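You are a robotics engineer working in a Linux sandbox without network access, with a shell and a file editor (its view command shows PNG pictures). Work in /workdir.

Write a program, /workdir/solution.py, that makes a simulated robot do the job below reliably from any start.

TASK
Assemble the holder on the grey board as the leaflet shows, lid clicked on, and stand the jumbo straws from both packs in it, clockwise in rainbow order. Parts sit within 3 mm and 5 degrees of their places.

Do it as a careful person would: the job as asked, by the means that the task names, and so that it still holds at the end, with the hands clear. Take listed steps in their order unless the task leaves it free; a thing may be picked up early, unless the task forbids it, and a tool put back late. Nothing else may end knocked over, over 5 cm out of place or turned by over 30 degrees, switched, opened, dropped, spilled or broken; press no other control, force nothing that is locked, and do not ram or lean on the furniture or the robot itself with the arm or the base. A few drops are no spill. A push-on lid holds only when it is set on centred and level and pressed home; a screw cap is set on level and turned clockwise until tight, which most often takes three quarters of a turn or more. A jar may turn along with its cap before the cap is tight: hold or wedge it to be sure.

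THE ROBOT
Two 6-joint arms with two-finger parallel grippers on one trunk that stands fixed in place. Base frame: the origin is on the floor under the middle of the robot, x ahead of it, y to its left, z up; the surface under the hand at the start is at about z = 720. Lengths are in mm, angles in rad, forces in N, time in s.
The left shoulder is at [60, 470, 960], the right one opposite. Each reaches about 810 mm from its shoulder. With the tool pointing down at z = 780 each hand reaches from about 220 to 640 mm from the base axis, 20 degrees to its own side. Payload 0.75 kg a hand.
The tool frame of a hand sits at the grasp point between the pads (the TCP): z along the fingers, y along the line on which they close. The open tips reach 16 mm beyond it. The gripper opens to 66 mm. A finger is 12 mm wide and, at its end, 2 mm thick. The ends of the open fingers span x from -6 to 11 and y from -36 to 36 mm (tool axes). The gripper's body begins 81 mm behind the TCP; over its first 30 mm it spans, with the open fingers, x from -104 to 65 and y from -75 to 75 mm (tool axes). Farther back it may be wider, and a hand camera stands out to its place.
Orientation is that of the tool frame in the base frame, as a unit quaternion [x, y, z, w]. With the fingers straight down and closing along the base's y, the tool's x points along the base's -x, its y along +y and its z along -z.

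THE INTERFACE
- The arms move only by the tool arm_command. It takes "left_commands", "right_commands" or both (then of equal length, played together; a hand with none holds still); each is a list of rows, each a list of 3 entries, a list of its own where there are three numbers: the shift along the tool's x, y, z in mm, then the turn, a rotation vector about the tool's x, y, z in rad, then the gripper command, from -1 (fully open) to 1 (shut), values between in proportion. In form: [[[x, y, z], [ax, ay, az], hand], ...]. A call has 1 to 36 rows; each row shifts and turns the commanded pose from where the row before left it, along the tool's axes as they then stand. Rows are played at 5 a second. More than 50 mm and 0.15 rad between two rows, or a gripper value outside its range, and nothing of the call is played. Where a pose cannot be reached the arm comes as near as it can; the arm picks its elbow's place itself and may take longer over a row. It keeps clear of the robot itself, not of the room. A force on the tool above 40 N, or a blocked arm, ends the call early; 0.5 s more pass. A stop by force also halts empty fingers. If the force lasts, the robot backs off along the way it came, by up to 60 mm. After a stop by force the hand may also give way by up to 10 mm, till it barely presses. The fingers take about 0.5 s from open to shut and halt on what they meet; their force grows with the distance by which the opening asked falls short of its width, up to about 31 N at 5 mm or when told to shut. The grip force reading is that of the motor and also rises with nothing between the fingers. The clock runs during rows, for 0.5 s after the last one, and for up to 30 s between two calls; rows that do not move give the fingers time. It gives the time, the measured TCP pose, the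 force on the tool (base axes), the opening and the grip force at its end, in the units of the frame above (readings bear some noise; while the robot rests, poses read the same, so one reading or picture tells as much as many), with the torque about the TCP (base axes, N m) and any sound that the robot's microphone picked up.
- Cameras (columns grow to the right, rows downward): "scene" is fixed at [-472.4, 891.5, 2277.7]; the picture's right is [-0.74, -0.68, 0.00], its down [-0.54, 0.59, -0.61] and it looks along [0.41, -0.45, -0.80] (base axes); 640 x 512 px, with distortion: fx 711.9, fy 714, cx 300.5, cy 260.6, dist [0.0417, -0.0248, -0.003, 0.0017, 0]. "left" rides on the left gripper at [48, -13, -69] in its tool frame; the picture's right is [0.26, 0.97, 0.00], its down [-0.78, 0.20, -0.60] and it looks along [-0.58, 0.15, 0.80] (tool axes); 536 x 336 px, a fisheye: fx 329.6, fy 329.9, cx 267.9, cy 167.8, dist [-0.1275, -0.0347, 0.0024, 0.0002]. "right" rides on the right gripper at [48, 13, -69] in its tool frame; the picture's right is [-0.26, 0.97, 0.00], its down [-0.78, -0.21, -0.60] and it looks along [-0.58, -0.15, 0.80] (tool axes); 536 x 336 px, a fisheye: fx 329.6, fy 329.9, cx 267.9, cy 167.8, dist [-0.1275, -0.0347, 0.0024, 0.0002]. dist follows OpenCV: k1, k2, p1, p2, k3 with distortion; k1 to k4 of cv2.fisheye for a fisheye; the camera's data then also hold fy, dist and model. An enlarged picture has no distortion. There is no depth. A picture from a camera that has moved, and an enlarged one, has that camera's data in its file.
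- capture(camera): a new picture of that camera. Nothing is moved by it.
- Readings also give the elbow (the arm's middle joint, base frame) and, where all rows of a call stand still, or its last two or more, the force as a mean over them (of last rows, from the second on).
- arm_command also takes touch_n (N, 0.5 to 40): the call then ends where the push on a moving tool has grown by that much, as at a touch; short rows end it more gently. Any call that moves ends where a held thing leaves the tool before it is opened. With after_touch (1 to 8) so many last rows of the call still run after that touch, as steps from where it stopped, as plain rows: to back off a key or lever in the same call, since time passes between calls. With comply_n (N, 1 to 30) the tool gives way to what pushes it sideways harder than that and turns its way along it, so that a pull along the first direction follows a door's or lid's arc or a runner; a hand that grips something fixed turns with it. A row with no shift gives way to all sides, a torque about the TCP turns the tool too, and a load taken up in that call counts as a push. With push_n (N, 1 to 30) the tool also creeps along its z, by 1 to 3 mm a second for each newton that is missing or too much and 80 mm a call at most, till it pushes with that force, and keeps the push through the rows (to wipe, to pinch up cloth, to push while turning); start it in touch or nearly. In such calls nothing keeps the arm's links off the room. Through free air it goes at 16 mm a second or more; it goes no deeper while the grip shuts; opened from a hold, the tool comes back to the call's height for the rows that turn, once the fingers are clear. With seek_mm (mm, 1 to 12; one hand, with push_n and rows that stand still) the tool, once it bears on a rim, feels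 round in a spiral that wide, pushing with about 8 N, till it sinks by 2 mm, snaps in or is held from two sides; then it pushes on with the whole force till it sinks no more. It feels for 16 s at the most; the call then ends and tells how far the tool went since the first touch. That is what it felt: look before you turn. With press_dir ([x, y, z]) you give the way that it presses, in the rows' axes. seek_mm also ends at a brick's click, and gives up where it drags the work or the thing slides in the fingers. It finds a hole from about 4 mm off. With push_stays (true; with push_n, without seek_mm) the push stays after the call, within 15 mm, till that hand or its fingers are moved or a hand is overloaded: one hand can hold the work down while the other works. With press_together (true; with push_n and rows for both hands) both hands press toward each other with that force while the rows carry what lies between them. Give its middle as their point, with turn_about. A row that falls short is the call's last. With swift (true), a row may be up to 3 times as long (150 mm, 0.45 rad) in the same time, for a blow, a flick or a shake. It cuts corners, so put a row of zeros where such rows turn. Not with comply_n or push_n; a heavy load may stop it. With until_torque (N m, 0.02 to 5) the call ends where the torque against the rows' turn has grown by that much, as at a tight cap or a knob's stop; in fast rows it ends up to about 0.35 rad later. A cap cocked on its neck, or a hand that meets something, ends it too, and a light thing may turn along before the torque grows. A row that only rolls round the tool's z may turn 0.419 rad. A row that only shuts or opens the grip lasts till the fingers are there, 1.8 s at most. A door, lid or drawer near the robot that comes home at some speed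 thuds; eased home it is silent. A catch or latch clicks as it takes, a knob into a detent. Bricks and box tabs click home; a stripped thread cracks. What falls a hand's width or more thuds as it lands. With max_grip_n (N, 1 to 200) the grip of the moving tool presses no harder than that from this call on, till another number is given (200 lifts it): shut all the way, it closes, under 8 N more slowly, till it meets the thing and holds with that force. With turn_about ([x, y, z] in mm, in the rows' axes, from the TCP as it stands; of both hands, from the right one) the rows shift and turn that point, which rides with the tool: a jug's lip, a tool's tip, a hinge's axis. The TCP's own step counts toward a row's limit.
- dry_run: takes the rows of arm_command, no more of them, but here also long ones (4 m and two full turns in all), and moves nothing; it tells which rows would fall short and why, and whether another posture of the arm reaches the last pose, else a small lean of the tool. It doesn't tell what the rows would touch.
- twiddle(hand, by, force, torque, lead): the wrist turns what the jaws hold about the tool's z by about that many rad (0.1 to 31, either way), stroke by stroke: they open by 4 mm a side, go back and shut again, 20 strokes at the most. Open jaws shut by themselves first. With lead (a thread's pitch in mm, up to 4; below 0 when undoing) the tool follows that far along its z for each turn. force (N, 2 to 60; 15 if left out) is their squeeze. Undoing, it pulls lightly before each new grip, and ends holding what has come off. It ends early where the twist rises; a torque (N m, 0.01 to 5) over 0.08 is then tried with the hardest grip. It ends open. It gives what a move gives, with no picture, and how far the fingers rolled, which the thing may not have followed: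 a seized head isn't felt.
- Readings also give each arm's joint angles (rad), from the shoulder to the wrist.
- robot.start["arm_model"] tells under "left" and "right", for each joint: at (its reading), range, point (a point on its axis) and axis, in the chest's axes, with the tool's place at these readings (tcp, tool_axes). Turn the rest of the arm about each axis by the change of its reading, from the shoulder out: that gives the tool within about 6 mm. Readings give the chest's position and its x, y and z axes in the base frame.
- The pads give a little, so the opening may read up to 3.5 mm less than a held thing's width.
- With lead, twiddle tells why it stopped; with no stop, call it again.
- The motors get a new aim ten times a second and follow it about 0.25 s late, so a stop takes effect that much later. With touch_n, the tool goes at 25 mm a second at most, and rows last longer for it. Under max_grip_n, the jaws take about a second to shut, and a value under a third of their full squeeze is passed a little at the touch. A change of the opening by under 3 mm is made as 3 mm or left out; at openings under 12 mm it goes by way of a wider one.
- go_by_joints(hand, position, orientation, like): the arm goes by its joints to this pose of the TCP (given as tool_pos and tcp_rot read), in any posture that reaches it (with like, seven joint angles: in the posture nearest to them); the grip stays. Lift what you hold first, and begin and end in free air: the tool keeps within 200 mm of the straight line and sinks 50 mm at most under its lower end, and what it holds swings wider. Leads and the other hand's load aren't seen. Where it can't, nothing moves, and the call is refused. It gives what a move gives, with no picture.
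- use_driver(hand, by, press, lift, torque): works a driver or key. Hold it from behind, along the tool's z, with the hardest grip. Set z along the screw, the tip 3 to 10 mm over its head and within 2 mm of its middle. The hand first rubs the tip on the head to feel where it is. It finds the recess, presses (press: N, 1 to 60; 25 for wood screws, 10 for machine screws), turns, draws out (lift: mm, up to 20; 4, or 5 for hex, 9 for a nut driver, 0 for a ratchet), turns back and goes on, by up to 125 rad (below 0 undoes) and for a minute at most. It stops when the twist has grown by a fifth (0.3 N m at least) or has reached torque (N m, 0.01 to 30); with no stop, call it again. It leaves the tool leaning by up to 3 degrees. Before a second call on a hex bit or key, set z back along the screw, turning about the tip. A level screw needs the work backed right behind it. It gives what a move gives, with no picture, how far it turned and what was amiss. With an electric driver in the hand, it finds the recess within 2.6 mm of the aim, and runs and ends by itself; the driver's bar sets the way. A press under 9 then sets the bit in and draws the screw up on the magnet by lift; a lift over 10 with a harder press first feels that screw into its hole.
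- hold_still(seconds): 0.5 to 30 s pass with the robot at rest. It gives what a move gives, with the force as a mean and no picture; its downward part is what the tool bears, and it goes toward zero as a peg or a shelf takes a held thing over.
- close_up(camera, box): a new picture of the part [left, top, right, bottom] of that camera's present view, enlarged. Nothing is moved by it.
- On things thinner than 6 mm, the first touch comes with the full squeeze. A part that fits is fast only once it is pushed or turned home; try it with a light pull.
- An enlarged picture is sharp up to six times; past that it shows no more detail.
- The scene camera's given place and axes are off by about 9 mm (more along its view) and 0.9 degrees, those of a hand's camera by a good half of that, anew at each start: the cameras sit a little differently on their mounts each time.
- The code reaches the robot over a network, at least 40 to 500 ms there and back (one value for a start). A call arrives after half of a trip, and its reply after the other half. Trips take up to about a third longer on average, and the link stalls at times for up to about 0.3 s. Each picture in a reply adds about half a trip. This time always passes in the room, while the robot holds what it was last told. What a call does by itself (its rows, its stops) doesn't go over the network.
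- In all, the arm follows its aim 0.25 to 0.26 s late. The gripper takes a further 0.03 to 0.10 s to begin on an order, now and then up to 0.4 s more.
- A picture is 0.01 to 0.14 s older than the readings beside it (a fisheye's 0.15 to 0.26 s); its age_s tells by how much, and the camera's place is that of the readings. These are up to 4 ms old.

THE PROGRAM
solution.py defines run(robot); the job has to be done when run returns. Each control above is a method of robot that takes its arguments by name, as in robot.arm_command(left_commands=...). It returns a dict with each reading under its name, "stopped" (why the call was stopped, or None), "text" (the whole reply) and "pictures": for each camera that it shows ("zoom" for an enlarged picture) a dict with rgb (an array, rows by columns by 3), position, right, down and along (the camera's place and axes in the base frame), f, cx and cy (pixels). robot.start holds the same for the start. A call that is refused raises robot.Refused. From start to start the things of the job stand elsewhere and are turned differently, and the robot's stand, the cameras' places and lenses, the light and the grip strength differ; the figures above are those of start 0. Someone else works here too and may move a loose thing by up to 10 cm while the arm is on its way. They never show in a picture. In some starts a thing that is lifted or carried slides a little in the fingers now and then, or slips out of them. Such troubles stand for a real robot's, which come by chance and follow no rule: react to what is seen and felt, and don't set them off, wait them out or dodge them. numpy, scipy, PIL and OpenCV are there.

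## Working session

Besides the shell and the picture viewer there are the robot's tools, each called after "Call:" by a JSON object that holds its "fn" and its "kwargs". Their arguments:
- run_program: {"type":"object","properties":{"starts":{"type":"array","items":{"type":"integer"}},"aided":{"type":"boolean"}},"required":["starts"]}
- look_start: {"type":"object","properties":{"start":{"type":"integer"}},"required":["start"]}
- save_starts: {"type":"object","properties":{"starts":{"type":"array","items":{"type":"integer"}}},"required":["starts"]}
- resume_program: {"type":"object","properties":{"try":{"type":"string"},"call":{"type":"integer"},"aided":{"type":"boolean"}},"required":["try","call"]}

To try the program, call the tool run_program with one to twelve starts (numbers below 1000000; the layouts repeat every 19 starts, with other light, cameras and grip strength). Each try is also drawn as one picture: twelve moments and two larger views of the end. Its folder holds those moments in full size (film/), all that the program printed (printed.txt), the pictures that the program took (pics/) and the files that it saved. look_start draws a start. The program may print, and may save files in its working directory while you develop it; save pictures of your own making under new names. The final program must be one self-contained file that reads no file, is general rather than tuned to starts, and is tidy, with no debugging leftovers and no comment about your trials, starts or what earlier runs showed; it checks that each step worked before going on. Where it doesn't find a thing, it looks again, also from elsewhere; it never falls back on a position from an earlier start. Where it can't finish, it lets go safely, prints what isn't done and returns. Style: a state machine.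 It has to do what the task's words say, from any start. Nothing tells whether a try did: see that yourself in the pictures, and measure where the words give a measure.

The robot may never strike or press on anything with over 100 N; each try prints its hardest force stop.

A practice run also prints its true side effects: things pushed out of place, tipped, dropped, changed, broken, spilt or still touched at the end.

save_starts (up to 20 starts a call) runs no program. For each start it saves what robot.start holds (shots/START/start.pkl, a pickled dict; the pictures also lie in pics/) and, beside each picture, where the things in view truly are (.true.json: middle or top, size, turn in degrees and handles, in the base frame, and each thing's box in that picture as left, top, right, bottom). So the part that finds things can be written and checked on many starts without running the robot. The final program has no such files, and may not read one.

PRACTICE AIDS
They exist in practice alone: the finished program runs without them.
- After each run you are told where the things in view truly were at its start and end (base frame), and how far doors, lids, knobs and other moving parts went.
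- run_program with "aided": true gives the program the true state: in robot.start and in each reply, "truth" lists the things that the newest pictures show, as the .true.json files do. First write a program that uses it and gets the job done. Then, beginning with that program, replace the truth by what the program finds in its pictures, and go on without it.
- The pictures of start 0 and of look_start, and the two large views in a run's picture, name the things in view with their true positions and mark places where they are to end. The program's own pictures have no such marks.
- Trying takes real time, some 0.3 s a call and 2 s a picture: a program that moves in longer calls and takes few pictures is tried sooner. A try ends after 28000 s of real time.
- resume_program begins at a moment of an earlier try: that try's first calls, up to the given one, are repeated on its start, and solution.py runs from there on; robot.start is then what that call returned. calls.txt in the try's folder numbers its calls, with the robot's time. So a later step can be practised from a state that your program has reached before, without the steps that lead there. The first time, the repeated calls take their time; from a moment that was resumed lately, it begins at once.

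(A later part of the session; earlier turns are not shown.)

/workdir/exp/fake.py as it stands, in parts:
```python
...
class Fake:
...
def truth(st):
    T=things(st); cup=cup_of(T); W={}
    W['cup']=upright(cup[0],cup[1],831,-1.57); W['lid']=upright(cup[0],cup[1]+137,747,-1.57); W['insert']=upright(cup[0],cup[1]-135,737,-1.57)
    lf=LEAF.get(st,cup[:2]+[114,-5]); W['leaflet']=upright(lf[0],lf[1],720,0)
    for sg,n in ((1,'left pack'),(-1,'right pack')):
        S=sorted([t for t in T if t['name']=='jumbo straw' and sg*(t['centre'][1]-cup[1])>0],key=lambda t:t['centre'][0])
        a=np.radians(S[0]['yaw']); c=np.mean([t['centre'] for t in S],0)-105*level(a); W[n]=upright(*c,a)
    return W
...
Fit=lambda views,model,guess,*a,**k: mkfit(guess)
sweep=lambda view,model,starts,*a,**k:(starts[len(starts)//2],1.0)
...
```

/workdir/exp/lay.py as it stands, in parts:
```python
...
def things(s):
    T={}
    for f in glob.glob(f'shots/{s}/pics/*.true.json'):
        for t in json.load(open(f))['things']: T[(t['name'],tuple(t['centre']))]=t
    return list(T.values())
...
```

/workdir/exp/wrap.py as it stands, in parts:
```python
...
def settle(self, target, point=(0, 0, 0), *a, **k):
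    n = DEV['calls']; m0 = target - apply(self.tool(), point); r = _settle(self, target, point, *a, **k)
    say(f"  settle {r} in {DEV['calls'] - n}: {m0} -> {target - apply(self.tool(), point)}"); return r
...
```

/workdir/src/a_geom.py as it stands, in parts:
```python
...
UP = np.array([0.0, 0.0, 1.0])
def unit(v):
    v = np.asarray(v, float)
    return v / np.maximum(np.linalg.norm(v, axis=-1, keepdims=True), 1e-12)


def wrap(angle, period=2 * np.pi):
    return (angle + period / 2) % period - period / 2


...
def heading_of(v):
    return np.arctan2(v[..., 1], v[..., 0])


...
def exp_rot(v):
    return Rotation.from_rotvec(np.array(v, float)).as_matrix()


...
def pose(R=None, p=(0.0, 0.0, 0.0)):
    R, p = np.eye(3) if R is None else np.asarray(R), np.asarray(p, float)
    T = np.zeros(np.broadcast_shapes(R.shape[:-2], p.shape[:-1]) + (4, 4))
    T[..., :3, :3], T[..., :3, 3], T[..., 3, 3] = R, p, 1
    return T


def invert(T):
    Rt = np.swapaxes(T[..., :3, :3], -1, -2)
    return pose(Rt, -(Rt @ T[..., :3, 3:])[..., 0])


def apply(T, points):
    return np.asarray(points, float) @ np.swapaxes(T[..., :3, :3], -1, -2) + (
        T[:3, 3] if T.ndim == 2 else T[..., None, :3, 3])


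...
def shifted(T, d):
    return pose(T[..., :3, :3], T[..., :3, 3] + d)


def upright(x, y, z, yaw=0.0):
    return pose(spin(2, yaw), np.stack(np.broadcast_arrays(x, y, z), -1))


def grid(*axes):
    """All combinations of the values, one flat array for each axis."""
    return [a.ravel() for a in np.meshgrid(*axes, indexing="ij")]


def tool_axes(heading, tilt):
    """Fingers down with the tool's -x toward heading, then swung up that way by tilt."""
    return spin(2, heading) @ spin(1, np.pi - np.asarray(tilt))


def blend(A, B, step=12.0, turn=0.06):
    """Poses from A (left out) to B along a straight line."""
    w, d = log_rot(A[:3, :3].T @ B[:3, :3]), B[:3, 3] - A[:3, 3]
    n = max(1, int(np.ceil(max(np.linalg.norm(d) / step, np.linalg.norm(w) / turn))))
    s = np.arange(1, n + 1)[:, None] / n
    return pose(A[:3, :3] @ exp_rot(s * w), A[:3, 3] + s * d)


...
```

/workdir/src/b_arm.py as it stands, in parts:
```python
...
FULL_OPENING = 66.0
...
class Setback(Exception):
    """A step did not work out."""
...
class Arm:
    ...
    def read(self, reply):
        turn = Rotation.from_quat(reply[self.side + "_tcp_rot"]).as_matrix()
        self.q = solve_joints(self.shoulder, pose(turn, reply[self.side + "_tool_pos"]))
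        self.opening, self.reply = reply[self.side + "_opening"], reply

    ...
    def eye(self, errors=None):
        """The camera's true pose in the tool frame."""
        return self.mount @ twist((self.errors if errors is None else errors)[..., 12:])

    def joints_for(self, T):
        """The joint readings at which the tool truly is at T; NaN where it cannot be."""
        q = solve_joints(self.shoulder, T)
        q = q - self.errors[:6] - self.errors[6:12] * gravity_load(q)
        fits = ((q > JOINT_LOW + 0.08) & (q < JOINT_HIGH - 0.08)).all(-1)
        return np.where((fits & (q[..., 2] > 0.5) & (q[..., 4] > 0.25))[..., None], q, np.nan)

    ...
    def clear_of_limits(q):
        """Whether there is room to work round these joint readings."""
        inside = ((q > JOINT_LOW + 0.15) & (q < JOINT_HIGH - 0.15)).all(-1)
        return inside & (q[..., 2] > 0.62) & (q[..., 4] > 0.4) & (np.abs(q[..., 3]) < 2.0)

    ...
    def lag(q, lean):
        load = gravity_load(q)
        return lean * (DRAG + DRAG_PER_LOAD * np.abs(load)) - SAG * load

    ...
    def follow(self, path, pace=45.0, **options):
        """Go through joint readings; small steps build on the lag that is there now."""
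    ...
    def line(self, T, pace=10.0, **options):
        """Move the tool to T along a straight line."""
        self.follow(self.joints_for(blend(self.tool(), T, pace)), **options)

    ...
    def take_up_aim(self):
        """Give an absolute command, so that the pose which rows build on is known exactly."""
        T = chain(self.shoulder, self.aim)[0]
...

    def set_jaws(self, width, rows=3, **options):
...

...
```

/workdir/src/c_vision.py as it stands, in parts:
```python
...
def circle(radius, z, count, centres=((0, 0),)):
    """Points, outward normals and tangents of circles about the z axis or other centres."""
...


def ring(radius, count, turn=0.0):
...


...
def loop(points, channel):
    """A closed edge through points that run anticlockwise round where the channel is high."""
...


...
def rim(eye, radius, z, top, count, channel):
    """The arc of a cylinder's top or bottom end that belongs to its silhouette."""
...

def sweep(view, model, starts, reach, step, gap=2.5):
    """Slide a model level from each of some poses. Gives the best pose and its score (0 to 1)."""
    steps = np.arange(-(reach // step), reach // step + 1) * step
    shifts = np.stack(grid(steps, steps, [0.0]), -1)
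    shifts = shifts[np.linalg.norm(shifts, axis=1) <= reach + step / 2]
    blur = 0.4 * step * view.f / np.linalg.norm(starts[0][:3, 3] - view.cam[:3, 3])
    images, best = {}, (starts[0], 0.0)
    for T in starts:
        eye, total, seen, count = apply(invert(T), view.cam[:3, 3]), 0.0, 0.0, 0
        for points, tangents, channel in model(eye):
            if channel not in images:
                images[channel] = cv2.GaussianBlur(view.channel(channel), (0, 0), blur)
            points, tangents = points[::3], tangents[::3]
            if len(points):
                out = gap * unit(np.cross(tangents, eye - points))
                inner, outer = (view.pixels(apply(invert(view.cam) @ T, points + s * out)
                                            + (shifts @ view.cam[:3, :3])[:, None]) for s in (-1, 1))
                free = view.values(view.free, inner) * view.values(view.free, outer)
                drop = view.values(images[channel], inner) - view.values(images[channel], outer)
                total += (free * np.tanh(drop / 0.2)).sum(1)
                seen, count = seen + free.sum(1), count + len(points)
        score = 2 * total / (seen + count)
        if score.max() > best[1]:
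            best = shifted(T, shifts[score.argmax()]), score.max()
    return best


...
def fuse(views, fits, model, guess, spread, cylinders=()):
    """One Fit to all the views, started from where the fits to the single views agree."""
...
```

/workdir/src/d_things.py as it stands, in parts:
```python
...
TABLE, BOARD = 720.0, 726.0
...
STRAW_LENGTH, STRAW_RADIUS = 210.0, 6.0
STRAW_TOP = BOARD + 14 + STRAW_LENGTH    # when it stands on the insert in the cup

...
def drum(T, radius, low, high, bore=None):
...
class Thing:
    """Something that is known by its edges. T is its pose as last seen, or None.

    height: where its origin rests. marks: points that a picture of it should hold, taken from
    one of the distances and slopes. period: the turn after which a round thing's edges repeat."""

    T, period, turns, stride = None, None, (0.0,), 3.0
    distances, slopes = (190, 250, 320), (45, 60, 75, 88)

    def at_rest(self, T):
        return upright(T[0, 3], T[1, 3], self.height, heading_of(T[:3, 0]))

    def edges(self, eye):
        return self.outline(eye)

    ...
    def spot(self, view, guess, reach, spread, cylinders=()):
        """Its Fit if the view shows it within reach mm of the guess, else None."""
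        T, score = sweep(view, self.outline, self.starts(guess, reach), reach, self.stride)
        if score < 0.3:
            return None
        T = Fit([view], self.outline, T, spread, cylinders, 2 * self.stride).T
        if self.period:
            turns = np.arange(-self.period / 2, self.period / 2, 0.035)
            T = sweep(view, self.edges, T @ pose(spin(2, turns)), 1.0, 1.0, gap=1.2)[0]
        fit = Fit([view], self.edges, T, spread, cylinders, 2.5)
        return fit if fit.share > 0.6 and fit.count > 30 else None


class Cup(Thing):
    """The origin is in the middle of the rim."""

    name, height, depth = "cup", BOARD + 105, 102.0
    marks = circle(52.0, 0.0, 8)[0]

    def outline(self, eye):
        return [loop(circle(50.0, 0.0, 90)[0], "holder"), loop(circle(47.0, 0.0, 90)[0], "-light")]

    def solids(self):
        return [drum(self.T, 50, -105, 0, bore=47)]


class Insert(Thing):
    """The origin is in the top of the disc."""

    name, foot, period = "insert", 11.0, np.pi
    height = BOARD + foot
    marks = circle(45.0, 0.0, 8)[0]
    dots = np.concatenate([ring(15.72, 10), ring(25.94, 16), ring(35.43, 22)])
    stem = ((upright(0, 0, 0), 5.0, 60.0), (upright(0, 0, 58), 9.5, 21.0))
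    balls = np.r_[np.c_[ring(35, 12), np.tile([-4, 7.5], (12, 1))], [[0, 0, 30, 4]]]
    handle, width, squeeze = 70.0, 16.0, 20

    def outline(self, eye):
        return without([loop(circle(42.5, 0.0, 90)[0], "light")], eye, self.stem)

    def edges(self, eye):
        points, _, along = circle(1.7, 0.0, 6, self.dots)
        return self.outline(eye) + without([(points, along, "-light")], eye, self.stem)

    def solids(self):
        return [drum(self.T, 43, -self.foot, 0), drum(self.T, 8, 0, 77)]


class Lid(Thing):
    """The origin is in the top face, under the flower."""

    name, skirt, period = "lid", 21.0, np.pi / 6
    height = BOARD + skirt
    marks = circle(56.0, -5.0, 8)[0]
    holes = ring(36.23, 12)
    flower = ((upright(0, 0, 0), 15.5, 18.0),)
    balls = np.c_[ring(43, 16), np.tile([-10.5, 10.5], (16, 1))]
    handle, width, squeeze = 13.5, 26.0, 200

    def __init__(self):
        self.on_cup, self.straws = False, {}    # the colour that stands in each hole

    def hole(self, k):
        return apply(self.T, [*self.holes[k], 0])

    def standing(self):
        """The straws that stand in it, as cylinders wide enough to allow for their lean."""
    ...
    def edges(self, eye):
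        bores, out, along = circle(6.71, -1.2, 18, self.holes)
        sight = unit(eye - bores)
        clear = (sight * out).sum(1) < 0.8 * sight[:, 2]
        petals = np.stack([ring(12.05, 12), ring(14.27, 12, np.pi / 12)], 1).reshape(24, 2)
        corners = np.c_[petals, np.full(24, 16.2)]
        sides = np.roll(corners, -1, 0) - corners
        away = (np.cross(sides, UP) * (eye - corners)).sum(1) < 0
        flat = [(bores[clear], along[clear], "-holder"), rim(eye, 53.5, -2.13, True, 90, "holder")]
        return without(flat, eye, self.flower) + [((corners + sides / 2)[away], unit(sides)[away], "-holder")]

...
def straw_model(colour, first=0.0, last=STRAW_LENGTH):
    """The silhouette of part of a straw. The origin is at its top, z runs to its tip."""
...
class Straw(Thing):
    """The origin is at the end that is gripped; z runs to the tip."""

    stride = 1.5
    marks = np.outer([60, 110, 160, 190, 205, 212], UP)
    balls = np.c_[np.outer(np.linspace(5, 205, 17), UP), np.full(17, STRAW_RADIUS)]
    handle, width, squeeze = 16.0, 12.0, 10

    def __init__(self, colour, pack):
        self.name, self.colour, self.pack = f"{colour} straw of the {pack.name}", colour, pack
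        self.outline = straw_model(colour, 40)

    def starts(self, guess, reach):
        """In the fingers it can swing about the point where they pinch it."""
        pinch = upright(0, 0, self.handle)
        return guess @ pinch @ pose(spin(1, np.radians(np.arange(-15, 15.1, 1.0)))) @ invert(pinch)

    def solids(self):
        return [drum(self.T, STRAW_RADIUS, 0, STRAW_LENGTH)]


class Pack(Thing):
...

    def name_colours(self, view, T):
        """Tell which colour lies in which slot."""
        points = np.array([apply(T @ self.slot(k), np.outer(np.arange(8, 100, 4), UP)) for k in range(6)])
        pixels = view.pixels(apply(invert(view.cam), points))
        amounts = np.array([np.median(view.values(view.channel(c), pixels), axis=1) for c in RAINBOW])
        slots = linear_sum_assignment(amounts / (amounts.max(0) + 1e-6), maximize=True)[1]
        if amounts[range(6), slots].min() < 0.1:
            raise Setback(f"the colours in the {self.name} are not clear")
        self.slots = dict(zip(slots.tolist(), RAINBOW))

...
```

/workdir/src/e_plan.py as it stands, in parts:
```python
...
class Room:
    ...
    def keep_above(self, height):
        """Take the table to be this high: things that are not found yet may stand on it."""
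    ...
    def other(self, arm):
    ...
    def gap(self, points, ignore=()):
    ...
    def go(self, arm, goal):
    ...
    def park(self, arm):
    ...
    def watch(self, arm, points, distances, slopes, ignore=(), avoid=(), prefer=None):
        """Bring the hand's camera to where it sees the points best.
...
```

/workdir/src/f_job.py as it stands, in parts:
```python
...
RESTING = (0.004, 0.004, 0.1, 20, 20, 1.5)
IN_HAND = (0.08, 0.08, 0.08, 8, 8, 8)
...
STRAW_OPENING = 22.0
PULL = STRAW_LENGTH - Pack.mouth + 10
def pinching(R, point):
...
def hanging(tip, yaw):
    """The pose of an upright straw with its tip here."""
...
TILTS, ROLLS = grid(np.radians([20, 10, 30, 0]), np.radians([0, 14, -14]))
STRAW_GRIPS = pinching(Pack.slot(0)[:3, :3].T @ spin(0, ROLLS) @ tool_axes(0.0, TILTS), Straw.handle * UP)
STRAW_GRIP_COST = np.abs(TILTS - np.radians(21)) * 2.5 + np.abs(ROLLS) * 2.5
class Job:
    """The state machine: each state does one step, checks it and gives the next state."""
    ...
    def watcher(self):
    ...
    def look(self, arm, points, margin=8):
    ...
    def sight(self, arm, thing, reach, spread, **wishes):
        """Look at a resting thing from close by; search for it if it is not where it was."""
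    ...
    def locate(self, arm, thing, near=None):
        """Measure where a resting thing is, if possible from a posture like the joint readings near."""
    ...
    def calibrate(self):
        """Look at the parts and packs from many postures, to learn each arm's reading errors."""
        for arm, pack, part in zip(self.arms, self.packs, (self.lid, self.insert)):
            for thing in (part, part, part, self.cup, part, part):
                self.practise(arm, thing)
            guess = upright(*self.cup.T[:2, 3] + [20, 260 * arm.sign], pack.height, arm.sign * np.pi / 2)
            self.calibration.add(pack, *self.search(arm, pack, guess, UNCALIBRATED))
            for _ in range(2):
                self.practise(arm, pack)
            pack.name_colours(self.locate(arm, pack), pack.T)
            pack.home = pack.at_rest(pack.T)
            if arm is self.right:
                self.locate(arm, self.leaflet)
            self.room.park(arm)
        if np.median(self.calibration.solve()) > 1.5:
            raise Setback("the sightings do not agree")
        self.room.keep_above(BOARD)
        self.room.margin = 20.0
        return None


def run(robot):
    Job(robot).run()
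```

```bash
cd /workdir; python - <<'EOF'
s=open('src/d_things.py').read()
def rep(a,b):
    global s
    assert a in s,a
    s=s.replace(a,b)
rep('"insert", 11.0, np.pi','"insert", 8.0, np.pi')
rep("ring(15.72, 10), ring(25.94, 16), ring(35.43, 22)","ring(16.0, 10), ring(26.4, 16), ring(36.0, 22)")
rep("(upright(0, 0, 0), 5.0, 60.0), (upright(0, 0, 58), 9.5, 21.0))","(upright(0, 0, 0), 5.0, 62.0), (upright(0, 0, 60), 9.5, 21.0))\n    bulk = (*stem, (upright(0, 0, -foot), 44.0, foot))")
rep("circle(42.5, 0.0, 90)","circle(43.2, 0.0, 90)")
rep("drum(self.T, 8, 0, 77)","drum(self.T, 8, 0, 80)")
rep("70.0, 16.0, 20","72.0, 16.0, 20")
rep("ring(36.23, 12)","ring(36.1, 12)")
rep("rim(eye, 53.5, -2.13, True","rim(eye, 53.3, -2.13, True")
rep("    flower = ((upright(0, 0, 0), 15.5, 18.0),)\n","    flower = ((upright(0, 0, 0), 15.5, 18.0),)\n    bulk = ((upright(0, 0, -skirt), 55.0, skirt),)\n")
rep("    handle, width, squeeze = 16.0, 12.0, 10\n","    bulk = ((pose(), STRAW_RADIUS + 2, STRAW_LENGTH),)\n    handle, width, squeeze = 16.0, 12.0, 10\n")
rep('''    name, height, depth = "cup", BOARD + 105, 102.0
''','''    name, height, depth, stride, least_share = "cup", BOARD + 105, 102.0, 4.0, 0.75
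''')
rep('''        return [loop(circle(50.0, 0.0, 90)[0], "holder"), loop(circle(47.0, 0.0, 90)[0], "-light")]
''','''        return [loop(circle(48.5, -1.0, 90)[0], "holder"), loop(circle(46.5, -1.0, 90)[0], "-light")]

    def edges(self, eye):
        return [loop(circle(49.85, -1.0, 90)[0], "holder"), loop(circle(46.85, -1.0, 90)[0], "-light")]
''')
rep("T, period, turns, stride = None, None, (0.0,), 3.0","T, period, turns, stride, least_share = None, None, (0.0,), 3.0, 0.6")
rep("reach, self.stride)\n","reach, self.stride, max(self.stride, 2.5))\n")
rep("1.0, 1.0, gap=1.2)","1.0, 1.0, 1.2)")
rep("fit.share > 0.6 and","fit.share > self.least_share and")
rep("STRAW_TOP = BOARD + 14 + STRAW_LENGTH","STRAW_TOP = BOARD + 11 + STRAW_LENGTH")
open('src/d_things.py','w').write(s)
s=open('src/c_vision.py').read()
rep("reach, step, gap=2.5):","reach, step, gap):")
open('src/c_vision.py','w').write(s)

s=open('src/f_job.py').read()
a=s.index("        self.room.margin = 20.0\n        return None")
s=s[:a]+'''        self.room.margin = 20.0
        return self.choose

    # ---- states: fetching a part

    def choose(self):
        if not self.to_do:
            return self.finish
        self.part = self.to_do[0]
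        if isinstance(self.part, Straw):
            self.arm = self.arms[self.packs.index(self.part.pack)]
            return self.draw_straw
        return self.pick_part

    def seat(self, part):
        """The pose in which the insert or the lid belongs."""
        height = self.cup.T[2, 3] + (part.foot - self.cup.depth if part is self.insert else part.skirt)
        return upright(*self.cup.T[:2, 3], height, heading_of(part.T[:3, 0]))

    def plan_part_grip(self, part):
        """The arm, and the tool's pose in the part's frame, with which it is best taken to the cup."""
        heading, tilt = grid(np.arange(12) * np.pi / 6, np.radians(np.arange(0, 46, 5)))
        grips = pinching(tool_axes(heading, tilt), part.handle * UP)
        seat = shifted(self.seat(part), 6 * UP)
        stations = np.array([part.T, shifted(part.T, 60 * UP), seat, self.hover(part)])
        costs = []
        for arm in self.arms:
            q = arm.joints_for(stations[:, None] @ grips)
            clearance = self.room.clearance(arm, q, [part, "table", self.room.other(arm)], opening=part.width + 20)
            cost = tilt + 0.1 * np.abs(q[..., 5]).max(0) + np.maximum(15 - clearance.min(0), 0) / 30
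            costs.append(np.where(arm.clear_of_limits(q).all(0) & (clearance.min(0) > 3), cost, np.inf))
        side, best = np.unravel_index(np.argmin(costs), np.shape(costs))
        if np.isinf(costs[side][best]):
            raise Setback(f"neither arm can take the {part.name} to the cup")
        return self.arms[side], grips[best]

    def hover(self, part):
        """Where the insert or the lid is looked at before it goes down."""
        return upright(*self.cup.T[:2, 3], self.cup.T[2, 3] + 70, heading_of(part.T[:3, 0]))

    def close_on(self, part, grip, opening):
        """Come down on a part along the fingers, shut them and check that they hold it."""
        arm, T = self.arm, part.T @ grip
        self.room.go(arm, arm.joints_for(shifted(T, 35 * UP - 25 * T[:3, 2])))
        arm.set_jaws(opening, rows=1)
        for back in (22, 6):
            arm.line(shifted(T, -back * T[:3, 2]))
            arm.settle(apply(T, [0, 0, -back]), within=1.2, tries=3)
        arm.line(T, 3.0)
        if not arm.settle(T[:3, 3], within=1.0):
            raise Setback(f"the fingers do not get to the {part.name}")
        arm.set_jaws(0, rows=1, max_grip_n=part.squeeze)
        arm.held, arm.hold = part, invert(arm.tool()) @ part.T
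        self.check_hold()

    def check_hold(self):
        if abs(self.arm.opening - self.part.width + 1) > 4.5:
            raise Setback(f"the {self.part.name} is not in the fingers")

    def pick_part(self):
        part = self.part
        self.arm, grip = self.plan_part_grip(part)
        self.room.park(self.watcher)
        self.locate(self.arm, self.cup)
        self.locate(self.arm, part, self.arm.joints_for(part.T @ grip))
        arm, grip = self.plan_part_grip(part)
        if arm is not self.arm:
            return self.pick_part
        self.close_on(part, grip, part.width + 24)
        arm.line(shifted(arm.tool(), 60 * UP))
        return self.carry

    def draw_ways(self, arm, pack, slot, T):
        """The clearance of each way to grip and draw a straw, if it lay at the pose T."""
        out = shifted(T, -PULL * T[:3, 2])
        stations = np.array([shifted(T, 50 * UP), T, (T + out) / 2, out, shifted(out, 50 * UP)])
        q = arm.joints_for(stations[:, None] @ STRAW_GRIPS)
        ignore = [pack, "table", self.room.other(arm)]
        clearance = self.room.clearance(arm, q, ignore, opening=16).min(0)
        clearance = np.minimum(clearance, self.room.gap(stations[:, :3, 3], ignore).min() - STRAW_RADIUS)
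        return np.where(arm.clear_of_limits(q).all(0), clearance, -np.inf)

    def stand_ways(self, arm, holds):
        """For each hold and each turn of the upright straw, the cost of standing it in its hole."""
        hole, yaws = self.lid.hole(self.next_hole()), np.arange(36) * np.pi / 18
        tips = [self.beside(hole), hole + 6 * UP, hole - 60 * UP]
        q = arm.joints_for(np.array([hanging(tip, yaws) for tip in tips])[:, None] @ invert(holds)[:, None])
        clearance = self.room.clearance(arm, q, [self.room.other(arm)], loaded=False, opening=STRAW_OPENING)
        cost = np.abs(q[..., 4] - 1.0).max(0) + np.maximum(30 - clearance.min(0), 0) / 30
        return yaws, np.where(arm.clear_of_limits(q).all(0) & (clearance.min(0) > 6), cost, np.inf)

    def next_hole(self):
        """The holes are filled clockwise, from the one that is nearest to the leaflet."""
        turn = heading_of(self.leaflet.T[:3, 0]) - heading_of(self.lid.T[:3, 0])
        first = next(iter(self.lid.straws), round(turn / self.lid.period))
        return (first - len(self.lid.straws)) % 12

    def beside(self, hole):
        """Where a straw's tip waits, outside the ring of the others."""
        return hole + 32 * unit(hole - self.lid.T[:3, 3]) + 22 * UP

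    def draw_straw(self):
        """Find the straw in its pack, grip its free end and draw it out of the sleeve."""
        arm, straw, pack = self.arm, self.part, self.part.pack
        slot = next(k for k, colour in pack.slots.items() if colour == straw.colour)
        self.room.park(self.watcher)
        view = self.locate(arm, pack, arm.joints_for(pack.T @ pack.slot(slot) @ STRAW_GRIPS[0]))
        T = self.straw_in_pack(view, pack, slot)
        standable = np.isfinite(self.stand_ways(arm, invert(STRAW_GRIPS))[1]).any(1)
        clearance = np.where(standable, self.draw_ways(arm, pack, slot, T), -np.inf)
        if clearance.max() < 8 or (len(pack.slots) == 1 and not pack.near_home(pack.T, 45, 26)):
            return self.make_room
        straw.T = T
        grip = STRAW_GRIPS[np.argmin(STRAW_GRIP_COST + np.maximum(20 - clearance, 0) / 10 + 9 * (clearance < 8))]
        self.close_on(straw, grip, STRAW_OPENING)
        start = shifted(arm.tool(), 3 * UP)
        for way in np.linspace(0, PULL, 5):
            goal = shifted(start, -way * T[:3, 2])
            arm.line(goal, 6.0)
            arm.settle(goal[:3, 3], within=2.0, tries=2)
        self.check_hold()
        del pack.slots[slot]
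        arm.line(shifted(goal, 60 * UP))
        return self.carry

    def straw_in_pack(self, view, pack, slot):
        """The pose of one straw, which has some play in its slot."""
        model, guess = straw_model(pack.slots[slot], 0, 100), pack.T @ pack.slot(slot)
        starts = [shifted(guess, way * guess[:3, 2]) for way in (0, -4, 4, -8, -12, -18, -24)]
        start = sweep(view, model, starts, 3, 1.5, 2.0)[0]
        fit = Fit([view], model, start, (0.03, 0.002, 0.001, 0.3, 4, 4), reach=3.0)
        if fit.share < 0.6:
            raise Setback(f"the {pack.slots[slot]} straw is not seen in the {pack.name}")
        return fit.T

    def make_room(self):
        """Slide the pack a little, by one of its straws, so that the straws can be drawn clear."""
        arm, pack = self.arm, self.part.pack
        standable = np.isfinite(self.stand_ways(arm, invert(STRAW_GRIPS))[1]).any(1)

        def room_at(T):
            return min(self.draw_ways(arm, pack, k, T @ pack.slot(k))[standable].max()
                       for k in {min(pack.slots), max(pack.slots)})

        goal = next((T for least in (16, 10) for T in pack.places() if room_at(T) > least), None)
        if goal is None:
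            raise Setback(f"there is no room to draw from the {pack.name}")
        ways = {}
        for k in pack.slots:
            q = arm.joints_for(np.array([pack.T, goal])[:, None] @ pack.slot(k) @ STRAW_GRIPS)
            clearance = self.room.clearance(arm, q, [pack, "table", self.watcher], opening=STRAW_OPENING).min(0)
            for way in np.flatnonzero(arm.clear_of_limits(q).all(0) & (clearance > 8)):
                ways[k, way] = STRAW_GRIP_COST[way] + max(25 - clearance[way], 0) / 10 + 0.05 * abs(k - 2.5)
        if not ways:
            raise Setback(f"the {pack.name} cannot be reached")
        slot, way = min(ways, key=ways.get)
        handle = Straw(pack.slots[slot], pack)
        handle.T = self.straw_in_pack(self.locate(arm, pack), pack, slot)
        self.close_on(handle, STRAW_GRIPS[way], STRAW_OPENING)
        middle, tool = pose(p=pack.middle), invert(pack.T @ pose(p=pack.middle)) @ arm.tool()
        path = blend(pack.T @ middle, upright(*goal[:2, 3], pack.T[2, 3], heading_of(goal[:3, 0])) @ middle, 3, 0.02)
        for leg in np.array_split(path @ tool, min(3, len(path))):
            arm.follow(arm.joints_for(leg))
            arm.settle(leg[-1][:3, 3], within=2.0, tries=2)
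        pack.T = goal
        self.let_go(STRAW_OPENING)
        return self.draw_straw

    def let_go(self, opening, rise=50):
        """Open the fingers a little, draw them back, and open them fully."""
        arm = self.arm
        arm.set_jaws(opening)
        arm.held = None
        T = arm.tool()
        arm.line(shifted(T, rise * unit(UP - 0.7 * T[:3, 2])))
        arm.set_jaws(FULL_OPENING, rows=1)

    # ---- states: putting it in place

    def carry(self):
        """Bring the part to where it is looked at, above the cup or beside its hole."""
        arm, part = self.arm, self.part
        self.check_hold()
        if isinstance(part, Straw):
            yaws, costs = self.stand_ways(arm, arm.hold[None])
            if np.isinf(costs.min()):
                raise Setback(f"the {part.name} cannot be brought upright to its hole")
            goal = hanging(self.beside(self.lid.hole(self.next_hole())), yaws[costs.argmin()])
        else:
            goal = self.hover(part)
        self.room.go(arm, arm.joints_for(goal @ invert(arm.hold)))
        self.check_hold()
        return self.align

    def view_of(self, target, points, renew):
        """A picture by the watcher, whose pose is set right by the target in it; None if that is not seen."""
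        view, held = self.look(self.watcher, points, 20), self.arm.tool() @ self.arm.hold
        fit = target.spot(view, target.T, 9, RESTING, self.lid.standing() + [
            (held @ T, radius, length) for T, radius, length in self.part.bulk])
        if fit and renew:
            target.T = target.at_rest(fit.T)
        if fit:
            view.cam = target.T @ invert(fit.T) @ view.cam
            return view

    def align(self):
        """Let the other hand look from two sides at how the part lies in the fingers; set it upright."""
        arm, part = self.arm, self.part
        target = self.lid if isinstance(part, Straw) else self.cup
        guess, views, fits, tried = arm.tool() @ arm.hold, [], [], []
        points = np.r_[apply(guess, part.marks), apply(target.T, target.marks)]
        while len(fits) < 2:
            if len(tried) == 4:
                raise Setback(f"the {part.name} is not seen in the fingers")
            self.room.watch(self.watcher, points, (280, 340), (25, 38, 50), avoid=tried)
            tried.append(self.watcher.tool() @ self.watcher.eye())
            view = self.view_of(target, points, not views)
            if not view:
                self.locate(self.watcher, target)
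                if np.linalg.norm(apply(target.T, target.marks) - points[len(part.marks):], axis=1).max() > 5:
                    return self.carry
            fit = view and part.spot(view, guess, 14, IN_HAND, self.lid.standing())
            if fit:
                views.append(view)
                fits.append(fit)
        fit = fuse(views, fits, part.edges, guess, IN_HAND, self.lid.standing())
        if fit.share < 0.6:
            raise Setback(f"the two views of the {part.name} do not agree")
        arm.hold = invert(arm.tool()) @ fit.T
        lean = np.cross(fit.T[:3, 2], UP) * np.sign(fit.T[2, 2])
        foot = apply(fit.T, [0, 0, STRAW_LENGTH * isinstance(part, Straw)])
        arm.line(pose(exp_rot(lean), foot) @ pose(p=-foot) @ arm.tool(), 5.0)
        if np.linalg.norm(lean) > np.radians(4):
            return self.carry
        return self.stand_straw if target is self.lid else self.set_part

    def steer(self, point, goal, pace, within):
        """Bring a point of the held part to a goal, keeping the part upright."""
        arm = self.arm
        T = arm.tool() @ arm.hold
        T = pose(exp_rot(np.cross(T[:3, 2], UP) * np.sign(T[2, 2])) @ T[:3, :3])
        arm.line(pose(T[:3, :3], goal - apply(T, point)) @ invert(arm.hold), pace)
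        return arm.settle(goal, apply(arm.hold, point), within)

    def set_part(self):
        """Lower the insert into the cup, or the lid onto it."""
        arm, part = self.arm, self.part
        seat = self.seat(part)[:3, 3]
        over_rim = np.array([*seat[:2], self.cup.T[2, 3] + 8 + (part.foot if part is self.insert else part.skirt)])
        self.steer(np.zeros(3), over_rim, 8.0, (0.6, 0.6, 2.0))
        self.check_hold()
        if part is self.lid:
            return self.press_lid
        for share in (0.4, 0.75):
            self.steer(np.zeros(3), over_rim + share * (seat - over_rim), 6.0, (1.2, 1.2, 4.0))
        self.steer(np.zeros(3), seat + 4 * UP, 4.0, (1.2, 1.2, 1.5))
        part.T, part.height = self.seat(part), seat[2]
        arm.set_jaws(part.width + 14)
        arm.held = None
        arm.line(shifted(arm.tool(), 70 * UP))
        arm.set_jaws(FULL_OPENING, rows=1)
        return self.check_insert

    def check_insert(self):
        self.to_do.remove(self.insert)
        return self.choose

    def press_lid(self):
        arm, lid = self.arm, self.lid
        level_tool = arm.tool()
        for step in range(16):
            z = arm.tool()[2, 3] - 4
            arm.line(pose(level_tool[:3, :3], [*level_tool[:2, 3], z]), 2.0)
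            say("  press", (arm.tool() @ arm.hold)[:3, 3] - self.cup.T[:3, 3], np.array(arm.reply[arm.side + "_contact_force"]), arm.opening, arm.reply["text"][-0:0])
            if arm.reply[arm.side + "_contact_force"][2] > 30:
                break
        say(arm.reply["text"])
        lid.T = lid.at_rest(arm.tool() @ arm.hold)
        lid.height = lid.T[2, 3] = (arm.tool() @ arm.hold)[2, 3]
        arm.aim, arm.lean = arm.q + arm.lag(arm.q, 0), np.zeros(6)
        arm.take_up_aim()
        self.let_go(lid.width + 16)
        self.room.things.remove(self.cup)
        self.room.things.remove(self.insert)
        return self.check_lid

    def check_lid(self):
        for _ in range(2):
            view, fit = self.sight(self.arm, self.lid, 15, (0.05, 0.05, 0.1, 20, 20, 10), avoid=[self.arm.tool() @ self.arm.eye()])
            self.lid.height = fit.T[2, 3]
            self.lid.T = self.lid.at_rest(fit.T)
        self.to_do.remove(self.lid)
        return self.choose

    def stand_straw(self):
        """Bring the tip over its hole, look once more, and let the straw down into the cup."""
        arm, straw, k = self.arm, self.part, self.next_hole()
        tip = STRAW_LENGTH * UP
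        self.steer(tip, self.lid.hole(k) + 7 * UP, 5.0, (0.7, 0.7, 2.0))
        guess = arm.tool() @ arm.hold
        view = self.view_of(self.lid, np.r_[apply(guess, straw.marks[2:]), apply(self.lid.T, self.lid.marks)], False)
        if not view:
            return self.carry
        fit = Fit([view], straw_model(straw.colour, 110), guess, (0.003, 0.003, 0.001, 1, 1, 0.7), self.lid.standing(), 3.0)
        if fit.count > 20:
            arm.hold = invert(arm.tool()) @ fit.T
        self.steer(tip, self.lid.hole(k) + 3 * UP, 2.0, (0.5, 0.5, 1.5))
        self.steer(tip, self.lid.hole(k) - 12 * UP, 2.0, (1.5, 1.5, 3.0))
        self.check_hold()
        self.view_of(self.lid, np.r_[apply(guess, straw.marks), apply(self.lid.T, self.lid.marks)], False)
        seat = np.array([*self.lid.hole(k)[:2], STRAW_TOP - STRAW_LENGTH])
        T = arm.tool() @ arm.hold
        drops = np.arange(24, 60, 4)
        q = arm.joints_for(pose(T[:3, :3], seat + np.outer(drops + STRAW_LENGTH, UP)) @ invert(arm.hold))
        free = self.room.clearance(arm, q, [self.watcher], loaded=False, opening=STRAW_OPENING) > 4
        goal = seat + drops[np.argmax(free) if free.any() else -1] * UP
        for point in np.linspace(apply(T, tip), goal, 3)[1:]:
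            self.steer(tip, np.array([*seat[:2], point[2]]), 6.0, (2.0, 2.0, 4.0))
        self.let_go(STRAW_OPENING, 40)
        self.lid.straws[k] = straw.colour
        return self.check_straw

    def check_straw(self):
        self.look(self.watcher, np.r_[apply(self.lid.T, self.lid.marks), apply(self.lid.T, self.lid.marks + 120 * UP)])
        self.to_do.remove(self.part)
        return self.choose

    def finish(self):
        for arm in self.arms:
            self.room.park(arm)


def run(robot):
    Job(robot).run()
'''
s=s.replace('''    def check_hold(self):
        if abs(self.arm.opening - self.part.width + 1) > 4.5:
            raise Setback(f"the {self.part.name} is not in the fingers")''','''    def check_hold(self):
        if abs(self.arm.opening - self.arm.held.width + 1) > 4.5:
            raise Setback(f"the {self.arm.held.name} is not in the fingers")''')
open('src/f_job.py','w').write(s)

s=open('src/d_things.py').read()
rep('''    def name_colours(self''','''    def near_home(self, T, shift, degrees):
        """Whether the pose T is within this shift and turn of where it was found."""
        turn = wrap(heading_of(T[:3, 0]) - heading_of(self.home[:3, 0]))
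        away = apply(T, self.middle) - apply(self.home, self.middle)
        return np.hypot(*away[:2]) <= shift and abs(turn) <= np.radians(degrees)

    def places(self):
        """Places near its home to which it may be slid, the nearest to its present one first.

        None of them reaches over the board or farther from the robot, where other things lie."""
        turn, x, y = grid(np.radians(np.arange(-21, 22, 3)), np.arange(-40, 1, 10), np.arange(-10, 41, 10))
        middle = apply(self.home, self.middle)
        places = upright(middle[0] + x, middle[1] + y * np.sign(self.home[1, 0]), self.height,
                         heading_of(self.home[:3, 0]) + turn) @ pose(p=-self.middle)
        corners = np.stack(grid([0, 216], [-88, 88], [0]), -1)
        moved = apply(places, corners)
        fits = (np.hypot(x, y) < 41) & (moved[..., 0].max(1) < apply(self.home, corners)[:, 0].max() + 8)
        effort = np.linalg.norm(moved - apply(self.T, corners), axis=-1).mean(1)
        return places[fits][np.argsort(effort[fits])]

    def name_colours(self''')
open('src/d_things.py','w').write(s)
EOF
cat > exp/leaf.py <<'EOF'
LEAF={0:(426,48),13:(634,52)}
EOF
cat > exp/fakehook.py <<'EOF'
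say=lambda *a:None
def _press(self):
    lid=self.lid; lid.height=840; self.steer(np.zeros(3),np.array([*self.cup.T[:2,3],840]),5,1); lid.T=lid.at_rest(self.arm.tool()@self.arm.hold); self.let_go(40)
    self.room.things.remove(self.cup); self.room.things.remove(self.insert); return self.check_lid
if os.environ.get('P','1')=='1': Job.press_lid=_press
_close=Job.close_on
def close_on(self,part,grip,opening):
    f.job.part.width=part.width
    if isinstance(part,Straw):
        k=np.argmin(np.abs(STRAW_GRIPS-grip).sum((1,2))); print(f'{part.colour[0]}{self.arm.side[0].upper()}{np.degrees(TILTS[k]):.0f}/{np.degrees(ROLLS[k]):.0f}',end=' ')
    else: print(part.name,self.arm.side,round(np.degrees(np.arccos(-grip[2,2]))),end=' ')
    _close(self,part,grip,opening)
Job.close_on=close_on
_mr=Job.make_room
def make_room(self):
    r=_mr(self); p=self.part.pack; print('MOVE',(apply(p.T,p.middle)-apply(p.home,p.middle))[:2].round(),round(np.degrees(wrap(heading_of(p.T[:3,0])-heading_of(p.home[:3,0])))),end=' '); return r
Job.make_room=make_room
EOF
sed -i 's/cup\[:2\]+\[114,-5\]/cup[:2]+[100,-5]/' exp/fake.py
export OMP_NUM_THREADS=1 OPENBLAS_NUM_THREADS=1; timeout 500 python exp/fake.py 7 0 13
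```

```text
insert right 15 lid left 25 rL0/0 rR20/0 oL0/-14 oR20/14 yL0/0 yR20/0 gL0/-14 gR20/0 pL20/0 MOVE [-10.   0.] -3 bL0/-14 bR20/0 pL0/0 pR20/0 7 557 calls 117 pics 3745 rows 26 s
insert left 10 lid left 0 rL20/0 rR20/0 MOVE [-40.   0.] 21 rR20/0 gL20/0 MOVE [-10.   0.] -9 oL20/0 oR10/14 yL20/14 yR20/0 gL10/0 gR20/-14 bL20/-14 bR20/0 pL10/0 pR20/0 0 573 calls 119 pics 3681 rows 32 s
   SETBACK insert neither arm can take the insert to the cup
Traceback (most recent call last):
  File "/workdir/exp/fake.py", line 56, in <module>
    try: f.job.run()
         ~~~~~~~~~^^
  File "/workdir/src/f_job.py", line 46, in run
    state = state()
  File "/workdir/src/f_job.py", line 208, in pick_part
    self.arm, grip = self.plan_part_grip(part)
                     ~~~~~~~~~~~~~~~~~~~^^^^^^
  File "/workdir/src/f_job.py", line 180, in plan_part_grip
    raise Setback(f"neither arm can take the {part.name} to the cup")
Setback: neither arm can take the insert to the cup

13 76 calls 33 pics 646 rows 13 s
```

```bash
cd /workdir; cat > exp/t7.py <<'EOF'
import sys; sys.argv=sys.argv[:1]
exec(open('/workdir/exp/fake.py').read())
W=truth(13); f=Fake(13); j=f.job=Job(f); j.room.keep_above(BOARD)
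for t in j.room.things: t.T=W[t.name]
part=j.insert; arm=j.right
for h in (30,50,60):
  for tilt in (25,30,35,40,45):
    G=pinching(tool_axes(np.radians(h+90),np.radians(tilt)),part.handle*UP)
    st=np.array([part.T,shifted(part.T,60*UP),shifted(j.seat(part),6*UP),j.hover(part)])
    q=arm.joints_for(st@G); print(h,tilt,np.round(q[:,2],2).tolist(),np.round(q[:,4],2).tolist(),j.room.clearance(arm,q,[part,'table',j.left],opening=30))
EOF
python exp/t7.py
```

```text
30 25 [1.29, 1.24, nan, nan] [0.67, 0.81, nan, nan] [59.  73.7 -inf -inf]
30 30 [1.39, 1.34, nan, nan] [0.53, 0.66, nan, nan] [60.6 73.8 -inf -inf]
30 35 [1.47, 1.44, 0.66, nan] [0.39, 0.53, 0.83, nan] [62.1 74.1 -1.  -inf]
30 40 [1.55, 1.52, 0.83, nan] [0.28, 0.4, 0.67, nan] [63.6 74.3 -4.6 -inf]
30 45 [nan, 1.6, 0.95, 0.71] [nan, 0.29, 0.54, 0.89] [-inf 74.6 -8.2 79.5]
50 25 [1.29, 1.24, nan, nan] [0.66, 0.8, nan, nan] [64.8 75.3 -inf -inf]
50 30 [1.39, 1.35, nan, nan] [0.51, 0.65, nan, nan] [66.6 75.3 -inf -inf]
50 35 [1.48, 1.45, 0.77, nan] [0.37, 0.51, 0.71, nan] [66.9 75.5 -1.  -inf]
50 40 [nan, 1.53, 0.92, 0.63] [nan, 0.37, 0.53, 0.95] [-inf 75.7 -4.6 77.9]
50 45 [nan, nan, 1.04, 0.83] [nan, nan, 0.36, 0.74] [-inf -inf -8.2 84.8]
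60 25 [1.27, 1.22, nan, nan] [0.7, 0.84, nan, nan] [68.1 76.8 -inf -inf]
60 30 [1.36, 1.32, nan, nan] [0.57, 0.71, nan, nan] [68.8 76.9 -inf -inf]
60 35 [1.45, 1.41, 0.75, nan] [0.46, 0.58, 0.74, nan] [68.6 77.  -1.  -inf]
60 40 [1.52, 1.5, 0.9, 0.59] [0.36, 0.47, 0.57, 0.98] [68.4 77.2 -4.6 76.3]
60 45 [1.59, 1.57, 1.02, 0.8] [0.31, 0.38, 0.41, 0.78] [68.3 77.4 -8.2 83.6]
```

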